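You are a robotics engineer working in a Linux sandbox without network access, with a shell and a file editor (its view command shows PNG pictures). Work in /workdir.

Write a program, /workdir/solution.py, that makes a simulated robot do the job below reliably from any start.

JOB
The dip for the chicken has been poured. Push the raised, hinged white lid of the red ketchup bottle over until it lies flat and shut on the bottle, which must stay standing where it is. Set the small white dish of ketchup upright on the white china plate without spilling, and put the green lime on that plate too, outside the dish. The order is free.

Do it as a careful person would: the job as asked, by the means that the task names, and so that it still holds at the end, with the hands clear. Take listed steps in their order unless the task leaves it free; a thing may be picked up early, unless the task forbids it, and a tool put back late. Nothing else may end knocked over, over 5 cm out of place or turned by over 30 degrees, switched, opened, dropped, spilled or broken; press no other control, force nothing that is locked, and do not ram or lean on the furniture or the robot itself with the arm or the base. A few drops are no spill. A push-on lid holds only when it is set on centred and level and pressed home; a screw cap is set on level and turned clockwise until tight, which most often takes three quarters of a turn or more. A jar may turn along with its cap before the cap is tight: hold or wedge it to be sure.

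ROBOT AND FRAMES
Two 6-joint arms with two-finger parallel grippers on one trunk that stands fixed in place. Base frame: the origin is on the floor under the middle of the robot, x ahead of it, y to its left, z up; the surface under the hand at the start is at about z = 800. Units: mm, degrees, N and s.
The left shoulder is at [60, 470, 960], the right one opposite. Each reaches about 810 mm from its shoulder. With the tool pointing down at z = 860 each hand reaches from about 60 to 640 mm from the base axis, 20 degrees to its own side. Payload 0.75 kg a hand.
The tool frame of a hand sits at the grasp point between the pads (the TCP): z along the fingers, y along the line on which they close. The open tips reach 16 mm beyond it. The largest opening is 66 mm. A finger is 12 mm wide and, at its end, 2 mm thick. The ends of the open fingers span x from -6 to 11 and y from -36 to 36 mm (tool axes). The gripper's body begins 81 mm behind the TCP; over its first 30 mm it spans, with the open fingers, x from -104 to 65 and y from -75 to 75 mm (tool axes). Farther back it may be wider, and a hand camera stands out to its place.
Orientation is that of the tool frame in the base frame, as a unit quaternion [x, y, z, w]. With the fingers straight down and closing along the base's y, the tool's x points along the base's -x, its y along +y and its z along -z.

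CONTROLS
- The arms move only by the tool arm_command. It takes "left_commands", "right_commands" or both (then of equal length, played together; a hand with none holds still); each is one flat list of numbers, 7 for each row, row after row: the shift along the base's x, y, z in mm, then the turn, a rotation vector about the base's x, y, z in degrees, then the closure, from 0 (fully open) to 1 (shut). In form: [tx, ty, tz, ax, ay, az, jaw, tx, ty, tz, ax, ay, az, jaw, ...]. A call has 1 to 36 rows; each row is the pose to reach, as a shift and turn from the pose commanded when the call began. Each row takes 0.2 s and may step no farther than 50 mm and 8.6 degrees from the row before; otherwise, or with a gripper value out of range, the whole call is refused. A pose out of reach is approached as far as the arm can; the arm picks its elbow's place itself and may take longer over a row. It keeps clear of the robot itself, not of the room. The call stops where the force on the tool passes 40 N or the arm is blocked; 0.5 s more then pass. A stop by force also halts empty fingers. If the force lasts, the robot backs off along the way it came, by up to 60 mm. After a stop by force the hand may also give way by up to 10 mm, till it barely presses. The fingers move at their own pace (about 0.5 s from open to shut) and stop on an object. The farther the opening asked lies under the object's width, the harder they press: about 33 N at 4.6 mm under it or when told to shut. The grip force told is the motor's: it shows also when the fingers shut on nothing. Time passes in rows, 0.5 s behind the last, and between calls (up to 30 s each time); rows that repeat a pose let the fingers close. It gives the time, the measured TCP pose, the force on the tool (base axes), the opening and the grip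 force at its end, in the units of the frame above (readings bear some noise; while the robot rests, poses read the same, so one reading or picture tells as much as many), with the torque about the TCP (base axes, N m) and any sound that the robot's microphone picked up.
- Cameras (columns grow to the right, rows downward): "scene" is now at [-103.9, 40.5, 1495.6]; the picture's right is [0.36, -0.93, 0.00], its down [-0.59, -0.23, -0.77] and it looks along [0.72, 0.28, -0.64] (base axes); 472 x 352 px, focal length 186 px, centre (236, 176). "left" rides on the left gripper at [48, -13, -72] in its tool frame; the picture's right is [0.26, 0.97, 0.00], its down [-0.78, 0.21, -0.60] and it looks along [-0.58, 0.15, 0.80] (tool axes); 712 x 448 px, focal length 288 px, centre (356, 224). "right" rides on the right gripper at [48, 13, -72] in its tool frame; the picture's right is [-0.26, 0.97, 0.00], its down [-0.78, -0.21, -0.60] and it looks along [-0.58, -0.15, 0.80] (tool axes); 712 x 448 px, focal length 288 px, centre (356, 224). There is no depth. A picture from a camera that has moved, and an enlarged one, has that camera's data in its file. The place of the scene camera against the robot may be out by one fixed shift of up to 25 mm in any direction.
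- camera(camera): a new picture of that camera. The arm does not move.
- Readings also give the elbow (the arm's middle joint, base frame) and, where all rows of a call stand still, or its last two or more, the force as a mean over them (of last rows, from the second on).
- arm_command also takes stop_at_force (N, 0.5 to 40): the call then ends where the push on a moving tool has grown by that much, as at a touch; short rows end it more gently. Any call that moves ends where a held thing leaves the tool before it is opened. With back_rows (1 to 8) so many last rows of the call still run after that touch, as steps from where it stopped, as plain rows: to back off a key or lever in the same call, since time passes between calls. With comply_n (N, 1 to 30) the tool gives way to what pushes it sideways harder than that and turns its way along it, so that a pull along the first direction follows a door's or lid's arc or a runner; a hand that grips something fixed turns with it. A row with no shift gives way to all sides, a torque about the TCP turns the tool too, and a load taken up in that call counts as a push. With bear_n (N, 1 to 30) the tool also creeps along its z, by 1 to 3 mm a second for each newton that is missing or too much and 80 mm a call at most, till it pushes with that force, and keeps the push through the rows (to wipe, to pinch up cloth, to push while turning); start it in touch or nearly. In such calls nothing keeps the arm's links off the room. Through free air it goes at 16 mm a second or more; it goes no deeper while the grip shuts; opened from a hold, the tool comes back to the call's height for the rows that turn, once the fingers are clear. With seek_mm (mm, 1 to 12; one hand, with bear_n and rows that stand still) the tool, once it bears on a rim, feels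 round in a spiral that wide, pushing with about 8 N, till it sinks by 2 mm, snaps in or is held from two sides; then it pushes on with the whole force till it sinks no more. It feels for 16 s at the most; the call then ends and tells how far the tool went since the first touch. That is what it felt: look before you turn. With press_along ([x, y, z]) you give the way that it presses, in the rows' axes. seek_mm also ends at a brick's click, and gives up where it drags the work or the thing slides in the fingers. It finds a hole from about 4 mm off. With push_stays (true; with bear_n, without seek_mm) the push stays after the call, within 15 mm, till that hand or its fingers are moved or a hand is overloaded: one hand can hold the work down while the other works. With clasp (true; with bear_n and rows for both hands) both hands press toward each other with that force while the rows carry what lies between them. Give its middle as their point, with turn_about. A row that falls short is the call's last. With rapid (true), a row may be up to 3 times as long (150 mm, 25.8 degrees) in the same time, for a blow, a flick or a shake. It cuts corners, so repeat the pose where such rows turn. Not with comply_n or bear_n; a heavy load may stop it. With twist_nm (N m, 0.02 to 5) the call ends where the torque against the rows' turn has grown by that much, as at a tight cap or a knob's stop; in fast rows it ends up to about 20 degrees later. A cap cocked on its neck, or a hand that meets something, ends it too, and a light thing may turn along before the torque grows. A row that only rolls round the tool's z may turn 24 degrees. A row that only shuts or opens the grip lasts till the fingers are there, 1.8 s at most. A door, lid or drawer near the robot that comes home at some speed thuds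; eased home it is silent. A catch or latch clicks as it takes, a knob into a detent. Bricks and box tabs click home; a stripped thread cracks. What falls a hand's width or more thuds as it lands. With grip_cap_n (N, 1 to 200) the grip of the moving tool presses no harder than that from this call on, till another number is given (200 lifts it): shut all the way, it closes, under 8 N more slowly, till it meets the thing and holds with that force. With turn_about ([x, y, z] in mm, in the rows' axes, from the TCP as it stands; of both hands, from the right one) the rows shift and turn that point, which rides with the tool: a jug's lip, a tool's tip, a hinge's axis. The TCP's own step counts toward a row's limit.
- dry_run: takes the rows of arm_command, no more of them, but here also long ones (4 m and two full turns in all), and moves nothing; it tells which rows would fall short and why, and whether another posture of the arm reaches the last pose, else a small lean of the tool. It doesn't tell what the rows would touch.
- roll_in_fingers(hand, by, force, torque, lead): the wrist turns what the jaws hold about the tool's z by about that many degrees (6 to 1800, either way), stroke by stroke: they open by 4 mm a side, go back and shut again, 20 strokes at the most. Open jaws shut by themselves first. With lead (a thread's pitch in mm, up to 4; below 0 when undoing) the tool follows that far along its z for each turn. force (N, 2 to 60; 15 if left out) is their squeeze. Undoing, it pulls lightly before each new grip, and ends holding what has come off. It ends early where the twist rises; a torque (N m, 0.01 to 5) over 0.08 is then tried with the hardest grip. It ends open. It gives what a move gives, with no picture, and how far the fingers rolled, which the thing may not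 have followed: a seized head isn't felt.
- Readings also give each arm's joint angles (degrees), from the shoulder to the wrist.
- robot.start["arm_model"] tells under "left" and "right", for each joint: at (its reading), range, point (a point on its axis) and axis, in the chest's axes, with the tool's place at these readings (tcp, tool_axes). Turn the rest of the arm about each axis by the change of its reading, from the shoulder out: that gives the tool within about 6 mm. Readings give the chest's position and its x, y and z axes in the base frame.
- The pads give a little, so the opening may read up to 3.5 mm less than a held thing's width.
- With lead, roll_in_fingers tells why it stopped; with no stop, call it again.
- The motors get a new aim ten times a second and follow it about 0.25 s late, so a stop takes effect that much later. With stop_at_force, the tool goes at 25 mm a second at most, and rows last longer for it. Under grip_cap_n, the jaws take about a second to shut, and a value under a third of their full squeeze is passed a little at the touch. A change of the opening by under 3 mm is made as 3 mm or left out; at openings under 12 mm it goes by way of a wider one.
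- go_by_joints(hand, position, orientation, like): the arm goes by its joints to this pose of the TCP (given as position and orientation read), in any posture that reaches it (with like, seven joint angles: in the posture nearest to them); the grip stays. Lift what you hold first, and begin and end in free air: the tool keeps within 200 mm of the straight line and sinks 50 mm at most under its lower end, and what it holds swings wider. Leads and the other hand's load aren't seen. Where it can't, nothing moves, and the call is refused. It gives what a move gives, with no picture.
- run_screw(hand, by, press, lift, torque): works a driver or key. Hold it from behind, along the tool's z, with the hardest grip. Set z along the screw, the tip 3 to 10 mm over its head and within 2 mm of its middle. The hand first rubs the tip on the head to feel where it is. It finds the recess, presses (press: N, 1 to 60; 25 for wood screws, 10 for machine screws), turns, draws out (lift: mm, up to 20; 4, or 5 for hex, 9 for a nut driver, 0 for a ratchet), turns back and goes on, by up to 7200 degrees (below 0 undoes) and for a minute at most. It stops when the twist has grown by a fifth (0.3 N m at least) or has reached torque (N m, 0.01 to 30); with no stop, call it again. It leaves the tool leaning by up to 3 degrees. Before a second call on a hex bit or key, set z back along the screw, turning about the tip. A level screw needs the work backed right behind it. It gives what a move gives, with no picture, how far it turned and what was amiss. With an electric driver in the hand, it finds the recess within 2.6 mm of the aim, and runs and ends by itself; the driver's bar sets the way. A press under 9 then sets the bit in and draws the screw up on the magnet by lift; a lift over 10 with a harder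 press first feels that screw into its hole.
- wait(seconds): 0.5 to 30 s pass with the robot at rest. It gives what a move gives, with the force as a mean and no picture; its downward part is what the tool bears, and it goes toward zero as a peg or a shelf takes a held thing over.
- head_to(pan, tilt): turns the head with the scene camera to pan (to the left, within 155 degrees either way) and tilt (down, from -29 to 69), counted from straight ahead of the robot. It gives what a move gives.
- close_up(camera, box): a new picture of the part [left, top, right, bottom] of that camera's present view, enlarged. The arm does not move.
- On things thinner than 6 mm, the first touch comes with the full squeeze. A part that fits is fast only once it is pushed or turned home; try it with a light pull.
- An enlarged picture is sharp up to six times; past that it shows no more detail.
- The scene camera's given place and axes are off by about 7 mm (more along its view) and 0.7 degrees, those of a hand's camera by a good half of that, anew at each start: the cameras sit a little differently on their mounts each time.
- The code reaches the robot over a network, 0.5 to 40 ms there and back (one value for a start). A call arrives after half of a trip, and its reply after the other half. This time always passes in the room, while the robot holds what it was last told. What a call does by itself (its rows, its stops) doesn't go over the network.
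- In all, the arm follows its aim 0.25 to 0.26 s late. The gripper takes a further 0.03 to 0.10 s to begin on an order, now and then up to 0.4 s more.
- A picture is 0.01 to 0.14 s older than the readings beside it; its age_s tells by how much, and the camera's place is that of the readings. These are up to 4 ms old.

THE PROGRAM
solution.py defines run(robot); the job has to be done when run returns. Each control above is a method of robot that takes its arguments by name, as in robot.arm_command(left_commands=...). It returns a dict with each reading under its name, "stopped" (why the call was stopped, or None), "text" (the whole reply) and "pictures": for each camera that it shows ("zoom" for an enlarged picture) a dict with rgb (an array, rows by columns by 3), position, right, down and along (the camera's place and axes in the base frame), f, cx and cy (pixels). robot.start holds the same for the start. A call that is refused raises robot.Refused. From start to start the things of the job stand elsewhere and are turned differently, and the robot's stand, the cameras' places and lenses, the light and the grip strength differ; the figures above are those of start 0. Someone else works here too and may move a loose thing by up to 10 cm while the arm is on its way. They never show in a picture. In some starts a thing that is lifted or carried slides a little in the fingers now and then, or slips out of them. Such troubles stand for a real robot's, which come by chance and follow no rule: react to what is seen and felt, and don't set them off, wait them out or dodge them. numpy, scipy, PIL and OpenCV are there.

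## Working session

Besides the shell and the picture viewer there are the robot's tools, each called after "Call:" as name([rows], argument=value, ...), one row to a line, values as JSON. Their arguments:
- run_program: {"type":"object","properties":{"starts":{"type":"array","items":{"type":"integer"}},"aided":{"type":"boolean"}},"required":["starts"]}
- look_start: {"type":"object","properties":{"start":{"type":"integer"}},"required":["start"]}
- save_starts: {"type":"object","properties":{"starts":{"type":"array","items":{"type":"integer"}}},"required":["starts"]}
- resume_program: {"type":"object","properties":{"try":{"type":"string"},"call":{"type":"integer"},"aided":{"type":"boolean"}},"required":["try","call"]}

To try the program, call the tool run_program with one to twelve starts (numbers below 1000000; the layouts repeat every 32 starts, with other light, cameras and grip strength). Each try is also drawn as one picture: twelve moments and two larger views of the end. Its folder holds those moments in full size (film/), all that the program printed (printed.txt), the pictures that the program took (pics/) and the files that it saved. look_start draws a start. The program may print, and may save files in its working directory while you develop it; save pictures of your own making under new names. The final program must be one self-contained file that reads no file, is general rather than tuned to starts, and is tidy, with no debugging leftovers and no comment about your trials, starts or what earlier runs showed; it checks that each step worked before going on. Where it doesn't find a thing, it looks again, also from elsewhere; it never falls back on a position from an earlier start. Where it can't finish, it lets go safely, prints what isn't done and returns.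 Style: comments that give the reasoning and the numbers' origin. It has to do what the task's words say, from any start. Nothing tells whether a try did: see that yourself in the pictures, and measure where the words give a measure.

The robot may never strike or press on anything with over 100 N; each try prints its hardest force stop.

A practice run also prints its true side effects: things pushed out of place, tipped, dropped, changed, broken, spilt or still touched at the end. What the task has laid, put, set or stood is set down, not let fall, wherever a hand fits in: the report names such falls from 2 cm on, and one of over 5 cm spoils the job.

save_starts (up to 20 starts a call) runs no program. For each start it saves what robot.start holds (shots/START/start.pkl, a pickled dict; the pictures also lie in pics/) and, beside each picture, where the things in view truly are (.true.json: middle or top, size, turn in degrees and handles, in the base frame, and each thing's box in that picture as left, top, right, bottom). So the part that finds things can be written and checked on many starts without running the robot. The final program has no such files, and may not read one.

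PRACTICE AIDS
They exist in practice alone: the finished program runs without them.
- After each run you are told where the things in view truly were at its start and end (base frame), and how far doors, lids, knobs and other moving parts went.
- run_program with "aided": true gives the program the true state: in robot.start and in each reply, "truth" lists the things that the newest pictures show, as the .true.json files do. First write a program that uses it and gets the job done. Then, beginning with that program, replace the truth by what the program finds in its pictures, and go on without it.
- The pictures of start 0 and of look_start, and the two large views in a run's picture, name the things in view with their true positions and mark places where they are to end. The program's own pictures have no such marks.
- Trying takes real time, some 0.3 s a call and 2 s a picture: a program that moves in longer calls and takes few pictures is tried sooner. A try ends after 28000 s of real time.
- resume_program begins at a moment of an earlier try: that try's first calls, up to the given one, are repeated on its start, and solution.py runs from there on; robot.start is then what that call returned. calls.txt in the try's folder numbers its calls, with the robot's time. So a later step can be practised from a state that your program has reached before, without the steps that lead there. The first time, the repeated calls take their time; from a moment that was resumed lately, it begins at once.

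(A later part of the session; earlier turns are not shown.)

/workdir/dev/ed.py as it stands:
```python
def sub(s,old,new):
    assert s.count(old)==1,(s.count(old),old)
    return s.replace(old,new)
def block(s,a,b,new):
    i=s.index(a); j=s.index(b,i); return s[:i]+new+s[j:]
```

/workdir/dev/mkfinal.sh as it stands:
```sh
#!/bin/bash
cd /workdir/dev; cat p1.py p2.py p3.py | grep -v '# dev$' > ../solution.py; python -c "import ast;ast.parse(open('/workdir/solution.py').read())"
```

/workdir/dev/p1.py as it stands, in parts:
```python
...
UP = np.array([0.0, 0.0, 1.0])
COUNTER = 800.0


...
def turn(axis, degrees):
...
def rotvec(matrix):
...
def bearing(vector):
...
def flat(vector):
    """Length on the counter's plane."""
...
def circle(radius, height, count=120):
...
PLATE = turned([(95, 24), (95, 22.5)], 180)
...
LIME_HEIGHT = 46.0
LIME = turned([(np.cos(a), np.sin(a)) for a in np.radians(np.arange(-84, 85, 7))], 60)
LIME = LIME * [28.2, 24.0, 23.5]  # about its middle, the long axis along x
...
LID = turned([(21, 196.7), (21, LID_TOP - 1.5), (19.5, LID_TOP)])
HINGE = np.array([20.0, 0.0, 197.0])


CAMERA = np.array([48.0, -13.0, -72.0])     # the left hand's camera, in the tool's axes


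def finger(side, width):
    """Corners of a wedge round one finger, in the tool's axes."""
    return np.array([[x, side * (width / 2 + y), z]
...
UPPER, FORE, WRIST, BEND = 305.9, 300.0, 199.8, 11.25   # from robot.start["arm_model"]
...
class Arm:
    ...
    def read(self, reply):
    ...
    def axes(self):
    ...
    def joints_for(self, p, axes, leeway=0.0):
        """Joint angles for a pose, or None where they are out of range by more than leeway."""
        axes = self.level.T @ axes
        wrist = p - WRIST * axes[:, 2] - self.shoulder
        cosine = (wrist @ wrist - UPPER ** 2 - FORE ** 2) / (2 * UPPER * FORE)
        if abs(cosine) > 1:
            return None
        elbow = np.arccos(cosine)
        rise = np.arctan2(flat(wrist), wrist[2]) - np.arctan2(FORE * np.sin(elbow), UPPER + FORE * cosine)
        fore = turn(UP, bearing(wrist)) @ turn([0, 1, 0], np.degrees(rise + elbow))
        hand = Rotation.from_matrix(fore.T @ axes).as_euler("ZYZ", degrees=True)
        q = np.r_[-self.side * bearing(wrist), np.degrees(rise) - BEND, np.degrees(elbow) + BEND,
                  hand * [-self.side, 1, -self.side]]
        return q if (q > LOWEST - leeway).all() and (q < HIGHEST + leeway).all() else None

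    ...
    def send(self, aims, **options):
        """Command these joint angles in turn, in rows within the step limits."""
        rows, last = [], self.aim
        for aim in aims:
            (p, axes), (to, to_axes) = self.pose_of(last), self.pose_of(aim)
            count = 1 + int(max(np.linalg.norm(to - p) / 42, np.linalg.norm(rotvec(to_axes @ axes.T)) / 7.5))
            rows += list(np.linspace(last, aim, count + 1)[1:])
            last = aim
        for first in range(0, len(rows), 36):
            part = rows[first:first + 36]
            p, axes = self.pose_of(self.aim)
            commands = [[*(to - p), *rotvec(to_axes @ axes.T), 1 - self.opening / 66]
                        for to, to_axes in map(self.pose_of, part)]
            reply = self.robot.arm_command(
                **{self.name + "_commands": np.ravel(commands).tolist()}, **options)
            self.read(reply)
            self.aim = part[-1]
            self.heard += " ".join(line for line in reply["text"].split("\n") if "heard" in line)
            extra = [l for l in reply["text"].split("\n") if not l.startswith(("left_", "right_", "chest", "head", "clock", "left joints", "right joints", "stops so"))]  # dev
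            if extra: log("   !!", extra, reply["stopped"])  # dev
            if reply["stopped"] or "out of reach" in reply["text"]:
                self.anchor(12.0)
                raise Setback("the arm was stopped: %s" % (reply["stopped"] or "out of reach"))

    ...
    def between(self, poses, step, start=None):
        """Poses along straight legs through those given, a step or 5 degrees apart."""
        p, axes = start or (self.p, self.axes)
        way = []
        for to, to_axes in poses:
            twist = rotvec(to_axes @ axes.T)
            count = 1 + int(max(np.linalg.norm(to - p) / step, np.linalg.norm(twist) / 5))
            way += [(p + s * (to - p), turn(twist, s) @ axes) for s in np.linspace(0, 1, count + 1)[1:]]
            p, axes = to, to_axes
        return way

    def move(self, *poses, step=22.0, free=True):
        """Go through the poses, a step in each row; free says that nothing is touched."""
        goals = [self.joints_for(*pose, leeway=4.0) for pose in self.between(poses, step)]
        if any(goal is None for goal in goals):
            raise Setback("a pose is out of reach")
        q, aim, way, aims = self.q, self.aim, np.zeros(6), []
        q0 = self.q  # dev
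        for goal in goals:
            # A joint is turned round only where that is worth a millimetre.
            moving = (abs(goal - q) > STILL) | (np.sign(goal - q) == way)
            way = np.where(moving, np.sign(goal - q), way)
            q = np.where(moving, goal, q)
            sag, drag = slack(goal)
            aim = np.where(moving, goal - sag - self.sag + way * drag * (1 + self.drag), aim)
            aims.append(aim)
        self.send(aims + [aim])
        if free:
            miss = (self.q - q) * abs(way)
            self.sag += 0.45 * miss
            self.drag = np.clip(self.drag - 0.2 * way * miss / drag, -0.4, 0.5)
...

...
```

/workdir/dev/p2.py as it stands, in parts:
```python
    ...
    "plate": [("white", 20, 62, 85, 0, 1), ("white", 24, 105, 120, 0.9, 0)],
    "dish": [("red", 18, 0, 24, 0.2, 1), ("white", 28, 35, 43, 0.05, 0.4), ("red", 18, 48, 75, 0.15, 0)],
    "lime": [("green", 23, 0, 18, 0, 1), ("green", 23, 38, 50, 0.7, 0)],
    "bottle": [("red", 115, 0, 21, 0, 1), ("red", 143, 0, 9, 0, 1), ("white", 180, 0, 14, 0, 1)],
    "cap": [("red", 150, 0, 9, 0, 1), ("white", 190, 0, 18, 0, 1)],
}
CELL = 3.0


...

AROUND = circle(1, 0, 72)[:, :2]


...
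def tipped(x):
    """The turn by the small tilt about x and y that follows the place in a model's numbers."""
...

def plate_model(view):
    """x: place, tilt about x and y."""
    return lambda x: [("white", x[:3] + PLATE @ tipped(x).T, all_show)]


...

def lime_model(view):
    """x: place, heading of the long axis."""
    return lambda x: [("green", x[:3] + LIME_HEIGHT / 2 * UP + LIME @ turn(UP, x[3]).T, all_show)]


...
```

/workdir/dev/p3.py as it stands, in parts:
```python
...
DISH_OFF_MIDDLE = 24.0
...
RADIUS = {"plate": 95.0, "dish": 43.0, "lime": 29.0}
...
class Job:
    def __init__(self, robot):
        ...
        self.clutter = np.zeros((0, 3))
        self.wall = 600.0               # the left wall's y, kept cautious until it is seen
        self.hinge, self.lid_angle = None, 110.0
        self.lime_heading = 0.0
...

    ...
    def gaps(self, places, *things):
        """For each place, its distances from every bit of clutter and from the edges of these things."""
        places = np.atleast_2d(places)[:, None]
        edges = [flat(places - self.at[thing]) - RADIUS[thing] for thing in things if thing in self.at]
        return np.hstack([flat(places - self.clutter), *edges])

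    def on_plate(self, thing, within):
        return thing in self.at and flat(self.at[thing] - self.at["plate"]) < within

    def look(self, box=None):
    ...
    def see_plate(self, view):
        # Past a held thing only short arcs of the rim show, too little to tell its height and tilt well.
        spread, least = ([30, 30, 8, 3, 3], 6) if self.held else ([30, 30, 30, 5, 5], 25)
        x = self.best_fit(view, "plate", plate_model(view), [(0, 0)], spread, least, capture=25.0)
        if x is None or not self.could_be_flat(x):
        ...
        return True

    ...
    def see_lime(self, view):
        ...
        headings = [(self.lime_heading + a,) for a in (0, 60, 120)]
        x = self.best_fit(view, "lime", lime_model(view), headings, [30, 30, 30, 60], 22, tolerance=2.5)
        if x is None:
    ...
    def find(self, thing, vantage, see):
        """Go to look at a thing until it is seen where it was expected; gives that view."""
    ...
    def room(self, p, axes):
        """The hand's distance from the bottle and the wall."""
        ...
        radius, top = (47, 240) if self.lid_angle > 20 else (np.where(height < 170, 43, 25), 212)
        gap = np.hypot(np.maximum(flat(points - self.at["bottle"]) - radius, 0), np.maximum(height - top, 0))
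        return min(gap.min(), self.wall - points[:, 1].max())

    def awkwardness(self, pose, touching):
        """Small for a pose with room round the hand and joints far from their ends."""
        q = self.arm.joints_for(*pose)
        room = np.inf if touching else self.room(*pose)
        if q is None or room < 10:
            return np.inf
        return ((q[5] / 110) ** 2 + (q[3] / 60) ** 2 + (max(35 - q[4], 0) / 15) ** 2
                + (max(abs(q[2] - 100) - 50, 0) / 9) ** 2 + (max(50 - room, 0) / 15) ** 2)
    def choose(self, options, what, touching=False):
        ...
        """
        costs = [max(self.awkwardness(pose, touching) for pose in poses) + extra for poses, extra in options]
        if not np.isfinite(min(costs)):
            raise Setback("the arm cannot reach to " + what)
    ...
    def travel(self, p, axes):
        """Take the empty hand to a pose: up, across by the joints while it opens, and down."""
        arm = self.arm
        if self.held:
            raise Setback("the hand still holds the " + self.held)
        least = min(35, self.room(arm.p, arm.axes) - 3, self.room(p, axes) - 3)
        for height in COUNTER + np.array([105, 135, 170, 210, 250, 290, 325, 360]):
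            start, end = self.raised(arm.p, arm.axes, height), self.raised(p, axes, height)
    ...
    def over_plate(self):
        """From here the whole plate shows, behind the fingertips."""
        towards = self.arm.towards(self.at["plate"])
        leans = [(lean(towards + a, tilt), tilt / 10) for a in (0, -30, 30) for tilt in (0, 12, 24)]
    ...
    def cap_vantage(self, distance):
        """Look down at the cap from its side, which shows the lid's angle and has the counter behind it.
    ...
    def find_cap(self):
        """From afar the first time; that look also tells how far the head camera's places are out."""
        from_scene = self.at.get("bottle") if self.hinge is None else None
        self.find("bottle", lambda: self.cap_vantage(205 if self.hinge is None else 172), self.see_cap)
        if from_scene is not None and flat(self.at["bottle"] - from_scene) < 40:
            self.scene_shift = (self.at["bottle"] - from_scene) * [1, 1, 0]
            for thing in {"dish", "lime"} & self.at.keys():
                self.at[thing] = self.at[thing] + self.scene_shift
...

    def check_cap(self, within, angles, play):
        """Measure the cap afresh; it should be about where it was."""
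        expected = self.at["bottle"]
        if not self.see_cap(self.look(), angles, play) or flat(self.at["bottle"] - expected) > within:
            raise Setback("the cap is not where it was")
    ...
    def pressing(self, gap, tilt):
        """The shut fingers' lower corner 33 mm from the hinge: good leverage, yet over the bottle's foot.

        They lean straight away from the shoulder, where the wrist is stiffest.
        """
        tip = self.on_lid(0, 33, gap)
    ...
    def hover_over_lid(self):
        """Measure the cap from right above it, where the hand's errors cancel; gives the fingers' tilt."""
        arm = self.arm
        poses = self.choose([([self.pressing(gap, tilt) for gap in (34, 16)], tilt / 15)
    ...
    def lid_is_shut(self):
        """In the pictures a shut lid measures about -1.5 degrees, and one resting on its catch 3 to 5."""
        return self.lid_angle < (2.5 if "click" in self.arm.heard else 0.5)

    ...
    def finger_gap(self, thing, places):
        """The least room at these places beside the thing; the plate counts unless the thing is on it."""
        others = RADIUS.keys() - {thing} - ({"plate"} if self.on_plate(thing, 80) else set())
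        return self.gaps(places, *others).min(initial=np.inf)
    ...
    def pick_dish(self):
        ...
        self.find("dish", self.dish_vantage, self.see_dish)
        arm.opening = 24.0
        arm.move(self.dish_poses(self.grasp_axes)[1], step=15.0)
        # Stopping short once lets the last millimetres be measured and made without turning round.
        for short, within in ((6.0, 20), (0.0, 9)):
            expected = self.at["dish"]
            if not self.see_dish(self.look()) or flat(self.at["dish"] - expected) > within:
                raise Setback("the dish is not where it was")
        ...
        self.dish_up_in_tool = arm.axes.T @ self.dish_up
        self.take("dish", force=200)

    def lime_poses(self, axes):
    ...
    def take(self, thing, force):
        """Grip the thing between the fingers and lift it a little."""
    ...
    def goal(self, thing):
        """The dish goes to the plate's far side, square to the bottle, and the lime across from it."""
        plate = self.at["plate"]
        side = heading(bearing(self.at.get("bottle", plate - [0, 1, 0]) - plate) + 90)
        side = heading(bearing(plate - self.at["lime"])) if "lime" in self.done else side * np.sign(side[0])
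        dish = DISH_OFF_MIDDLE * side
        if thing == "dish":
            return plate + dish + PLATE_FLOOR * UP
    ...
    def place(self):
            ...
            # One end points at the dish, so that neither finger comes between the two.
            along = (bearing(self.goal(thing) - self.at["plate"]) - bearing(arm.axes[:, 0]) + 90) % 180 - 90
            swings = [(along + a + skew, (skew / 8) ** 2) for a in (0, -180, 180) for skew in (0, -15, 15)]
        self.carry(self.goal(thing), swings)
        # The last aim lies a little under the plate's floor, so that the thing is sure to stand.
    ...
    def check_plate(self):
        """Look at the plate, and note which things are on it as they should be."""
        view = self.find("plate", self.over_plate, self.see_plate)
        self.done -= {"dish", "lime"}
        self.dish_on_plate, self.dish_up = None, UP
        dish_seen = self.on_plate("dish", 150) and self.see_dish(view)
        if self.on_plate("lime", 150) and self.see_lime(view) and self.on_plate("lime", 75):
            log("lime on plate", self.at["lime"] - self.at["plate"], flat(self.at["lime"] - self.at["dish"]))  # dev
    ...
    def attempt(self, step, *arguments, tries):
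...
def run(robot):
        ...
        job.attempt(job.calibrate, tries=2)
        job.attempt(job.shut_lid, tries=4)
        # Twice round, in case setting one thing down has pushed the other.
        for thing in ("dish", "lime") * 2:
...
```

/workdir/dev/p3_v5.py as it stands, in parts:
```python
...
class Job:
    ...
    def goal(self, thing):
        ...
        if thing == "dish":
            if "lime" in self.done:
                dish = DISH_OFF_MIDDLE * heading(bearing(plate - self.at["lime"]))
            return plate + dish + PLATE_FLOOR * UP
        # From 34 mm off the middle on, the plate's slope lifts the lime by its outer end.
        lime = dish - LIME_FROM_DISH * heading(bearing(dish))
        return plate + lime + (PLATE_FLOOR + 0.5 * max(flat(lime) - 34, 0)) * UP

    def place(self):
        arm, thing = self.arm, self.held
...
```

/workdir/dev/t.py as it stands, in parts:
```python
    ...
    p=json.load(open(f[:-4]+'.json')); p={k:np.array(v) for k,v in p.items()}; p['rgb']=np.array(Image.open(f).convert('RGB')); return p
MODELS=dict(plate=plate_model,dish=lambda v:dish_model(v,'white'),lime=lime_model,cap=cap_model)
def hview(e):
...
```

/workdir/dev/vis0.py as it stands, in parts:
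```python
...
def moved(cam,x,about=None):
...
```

```bash
cd /workdir/dev; python - <<'EOF'
from ed import sub, block
s = open('p1.py').read()
s = sub(s, '''COUNTER = 800.0
''', '''COUNTER = 800.0                   # the counter's height, as the task gives it
''')
s = sub(s, '''HINGE = np.array([20.0, 0.0, 197.0])


CAMERA = np.array([48.0, -13.0, -72.0])     # the left hand's camera, in the tool's axes
''', '''HINGE = np.array([20.0, 0.0, 197.0])


# ----------------------------------------------------------------- the hand
# The sizes are those of the robot's description; the fingers' taper is from the pictures.

CAMERA = np.array([48.0, -13.0, -72.0])     # the left hand's camera, in the tool's axes
''')
s = sub(s, '''        rise = np.arctan2(flat(wrist), wrist[2]) - np.arctan2(FORE * np.sin(elbow), UPPER + FORE * cosine)
''', '''        rise = np.arctan2(flat(wrist), wrist[2])
        rise -= np.arctan2(FORE * np.sin(elbow), UPPER + FORE * cosine)
''')
s = sub(s, '''        """Command these joint angles in turn, in rows within the step limits."""''',
 '''        """Command these joint angles in turn, in rows well within the limits of 50 mm and 8.6 degrees."""'''.replace("in rows well within the limits of 50 mm and 8.6 degrees", "in rows within the limits (50 mm, 8.6 degrees)"))
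s = sub(s, '''            count = 1 + int(max(np.linalg.norm(to - p) / 42, np.linalg.norm(rotvec(to_axes @ axes.T)) / 7.5))
''', '''            twist = rotvec(to_axes @ axes.T)
            count = 1 + int(max(np.linalg.norm(to - p) / 42, np.linalg.norm(twist) / 7.5))
''')
s = sub(s, '''        if free:
            miss''', '''        if free:    # learn only a part of each miss, as friction is not the same twice
            miss''')
open('p1.py', 'w').write(s)

s = open('p2.py').read()
s = sub(s, '''def plate_model(view):
    """x: place, tilt about x and y."""
    return lambda x: [("white", x[:3] + PLATE @ tipped(x).T, all_show)]
''', '''def plate_model(x):
    """x: place, tilt about x and y."""
    return [("white", x[:3] + PLATE @ tipped(x).T, all_show)]
''')
s = sub(s, '''def lime_model(view):
    """x: place, heading of the long axis."""
    return lambda x: [("green", x[:3] + LIME_HEIGHT / 2 * UP + LIME @ turn(UP, x[3]).T, all_show)]
''', '''def lime_model(x):
    """x: place, heading of the long axis."""
    return [("green", x[:3] + LIME_HEIGHT / 2 * UP + LIME @ turn(UP, x[3]).T, all_show)]
''')
s = sub(s, '''    "dish": [("red", 18, 0, 24, 0.2, 1), ("white", 28, 35, 43, 0.05, 0.4), ("red", 18, 48, 75, 0.15, 0)],
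''', '''    "dish": [("red", 18, 0, 24, 0.2, 1), ("white", 28, 35, 43, 0.05, 0.4),
             ("red", 18, 48, 75, 0.15, 0)],
''')
s = sub(s, '''CELL = 3.0
''', '''CELL = 3.0                        # finer than a pixel of the head camera on the counter
''')
s = sub(s, '''AROUND = circle(1, 0, 72)[:, :2]
''', '''AROUND = circle(1, 0, 72)[:, :2]  # an outline is sampled every 5 degrees
''')
open('p2.py', 'w').write(s)

s = open('p3.py').read()
s = sub(s, 'plate_model(view)', 'plate_model')
s = sub(s, 'lime_model(view)', 'lime_model')
s = sub(s, '''        """For each place, its distances from every bit of clutter and from the edges of these things."""
        places = np.atleast_2d(places)[:, None]
        edges = [flat(places - self.at[thing]) - RADIUS[thing] for thing in things if thing in self.at]
        return np.hstack([flat(places - self.clutter), *edges])

    def on_plate(self, thing, within):
        return thing in self.at and flat(self.at[thing] - self.at["plate"]) < within
''', '''        """For each place, its distances from every bit of clutter and from these things' rims."""
        places = np.atleast_2d(places)[:, None]
        rims = [flat(places - self.at[thing]) - RADIUS[thing] for thing in things if thing in self.at]
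        return np.hstack([flat(places - self.clutter), *rims])

    def on_plate(self, thing, radius):
        """Whether the thing is within this radius of the plate's middle."""
        return thing in self.at and flat(self.at[thing] - self.at["plate"]) < radius
''')
s = sub(s, '''        # Past a held thing only short arcs of the rim show, too little to tell its height and tilt well.
''', '''        # Past a held thing only short arcs of the rim show, which say little of height and tilt.
''')
s = sub(s, '''        gap = np.hypot(np.maximum(flat(points - self.at["bottle"]) - radius, 0), np.maximum(height - top, 0))
''', '''        aside = flat(points - self.at["bottle"]) - radius
        gap = np.hypot(np.maximum(aside, 0), np.maximum(height - top, 0))
''')
s = sub(s, '''        """Small for a pose with room round the hand and joints far from their ends."""
''', '''        """Small for a pose with room round the hand and joints far from their ends.

        Each term is 1 where it begins to matter: a twisted or nearly straight
        wrist, a stretched or folded elbow, 35 mm of room.
        """
''')
s = sub(s, '''        costs = [max(self.awkwardness(pose, touching) for pose in poses) + extra for poses, extra in options]
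''', '''        costs = [extra + max(self.awkwardness(pose, touching) for pose in poses)
                 for poses, extra in options]
''')
s = sub(s, '''        """Take the empty hand to a pose: up, across by the joints while it opens, and down."""
''', '''        """Take the empty hand to a pose: up, across by the joints while it opens, and down.

        It crosses at the lowest height that keeps it off the bottle and the wall,
        and never under 95 mm, which clears the onion, the tallest of the rest.
        """
''')
s = sub(s, '''        """From here the whole plate shows, behind the fingertips."""
''', '''        """From here the whole plate shows behind the fingertips, 240 mm from the camera."""
''')
s = sub(s, '''        """From afar the first time; that look also tells how far the head camera's places are out."""
''', '''        """From afar the first time; that look also tells how far the head camera is out (32 mm at most)."""
'''.replace("that look also tells how far the head camera is out (32 mm at most).", "that look also tells how far the head camera's places are out."))
s = sub(s, '''        self.find("bottle", lambda: self.cap_vantage(205 if self.hinge is None else 172), self.see_cap)
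        if from_scene is not None and flat(self.at["bottle"] - from_scene) < 40:
''', '''        self.find("bottle", lambda: self.cap_vantage(205 if self.hinge is None else 172), self.see_cap)
        # The camera's place is out by 25 mm and its mount by 7; more means that the bottle has moved.
        if from_scene is not None and flat(self.at["bottle"] - from_scene) < 40:
''')
s = sub(s, '''    def check_cap(self, within, angles, play):''', '''    def check_cap(self, limit, angles, play):''')
s = sub(s, '''flat(self.at["bottle"] - expected) > within:''', '''flat(self.at["bottle"] - expected) > limit:''')
s = sub(s, '''for short, within in ((6.0, 20), (0.0, 9)):''', '''for short, limit in ((6.0, 20), (0.0, 9)):''')
s = sub(s, '''flat(self.at["dish"] - expected) > within:''', '''flat(self.at["dish"] - expected) > limit:''')
s = sub(s, '''        """The shut fingers' lower corner 33 mm from the hinge: good leverage, yet over the bottle's foot.

        They lean straight away from the shoulder, where the wrist is stiffest.
''', '''        """The pose with the shut fingers' lower corner this far above the shut lid.

        33 mm from the hinge they have good leverage, yet press over the bottle's
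        foot.  They lean straight away from the shoulder, where the wrist is stiffest.
''')
s = sub(s, '''        """Measure the cap from right above it, where the hand's errors cancel; gives the fingers' tilt."""
''', '''        """Measure the cap from right above it, where the hand's errors cancel; gives their tilt."""
'''.replace("gives their tilt", "gives its tilt").replace("Measure the cap from right above it, where the hand's errors cancel; gives its tilt.", "Measure the cap from close above, where the hand's errors cancel; gives the hand's tilt."))
s = sub(s, '''        """In the pictures a shut lid measures about -1.5 degrees, and one resting on its catch 3 to 5."""
''', '''        """The model reads about -1.5 degrees for a shut lid, and 3 or more for one on its catch."""
''')
s = sub(s, '''        """The least room at these places beside the thing; the plate counts unless the thing is on it."""
''', '''        """The least room at these places beside the thing; the plate counts unless it is on it."""
''')
s = sub(s, '''        side = heading(bearing(self.at.get("bottle", plate - [0, 1, 0]) - plate) + 90)
        side = heading(bearing(plate - self.at["lime"])) if "lime" in self.done else side * np.sign(side[0])
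        dish = DISH_OFF_MIDDLE * side
''', '''        if "lime" in self.done:
            side = heading(bearing(plate - self.at["lime"]))
        elif "bottle" in self.at:
            side = heading(bearing(self.at["bottle"] - plate) % 180 - 90)
        else:
            side = heading(0)
        dish = DISH_OFF_MIDDLE * side
''')
s = sub(s, '''            along = (bearing(self.goal(thing) - self.at["plate"]) - bearing(arm.axes[:, 0]) + 90) % 180 - 90
            swings = [(along + a + skew, (skew / 8) ** 2) for a in (0, -180, 180) for skew in (0, -15, 15)]
''', '''            outward = bearing(self.goal(thing) - self.at["plate"])
            along = (outward - bearing(arm.axes[:, 0]) + 90) % 180 - 90
            swings = [(along + a + skew, (skew / 8) ** 2)
                      for a, skew in product((0, -180, 180), (0, -15, 15))]
''')
s = sub(s, '''        """Look at the plate, and note which things are on it as they should be."""
''', '''        """Look at the plate, and note which things are on it as they should be.

        Within 75 mm of the middle the lime is inside the rim, and within 45 mm
        the dish stands in the well.
        """
''')
s = sub(s, '''        arm.opening = 24.0
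''', '''        arm.opening = 24.0      # 10 mm of room on each side of the wall
''')
s = sub(s, '''        self.take("dish", force=200)
''', '''        self.take("dish", force=200)    # no cap: the pinch has to bear the whole dish's moment
''')
s = sub(s, '''        self.wall = 600.0               # the left wall's y, kept cautious until it is seen
''', '''        self.wall = 600.0               # the left wall's y: just past the shoulder until it is seen
''')
s = sub(s, '''        job.attempt(job.shut_lid, tries=4)
''', '''        job.attempt(job.shut_lid, tries=4)      # first, while the plate below the arm is still empty
''')
open('p3.py', 'w').write(s)
s = open('t.py').read()
s = sub(s, "plate=plate_model", "plate=lambda v:plate_model"); s = sub(s, "lime=lime_model", "lime=lambda v:lime_model")
open('t.py', 'w').write(s)
EOF
./mkfinal.sh; cd ..; awk 'length>104{print FNR": "$0}' solution.py; python - <<'EOF'
import numpy as np
def heading(d): return np.array([np.cos(np.radians(d)),np.sin(np.radians(d)),0])
for b in (-100,-80,-45,30,120,-170):
    old=heading(b+90); old=old*np.sign(old[0]); print(b,np.allclose(old,heading(b%180-90)))
print(np.linalg.norm(np.array([-52,17,150])-[48,-13,-72]))
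EOF
```

```text
829:         """Look down at the cap from its side, which shows the lid's angle and has the counter behind it.
-100 True
-80 True
-45 True
30 True
120 True
-170 True
245.32427519509764
```

```bash
cd /workdir/dev; python - <<'EOF'
from ed import sub
s = open('p3.py').read()
s = sub(s, '''"""Look down at the cap from its side, which shows the lid's angle and has the counter behind it.''',
 '''"""Look down at the cap from its side, to see the lid's angle against the dark counter.''')
s = sub(s, "and never under 95 mm, which clears the onion, the tallest of the rest.", "and never under 95 mm, well above the dish and the lime.")
s = sub(s, "240 mm from the camera", "245 mm from the camera")
open('p3.py', 'w').write(s)
EOF
./mkfinal.sh; cp ../solution.py final_v1.py; md5sum ../solution.py
```

```text
130ec745e3d6e2288225135f072a6195  ../solution.py
```

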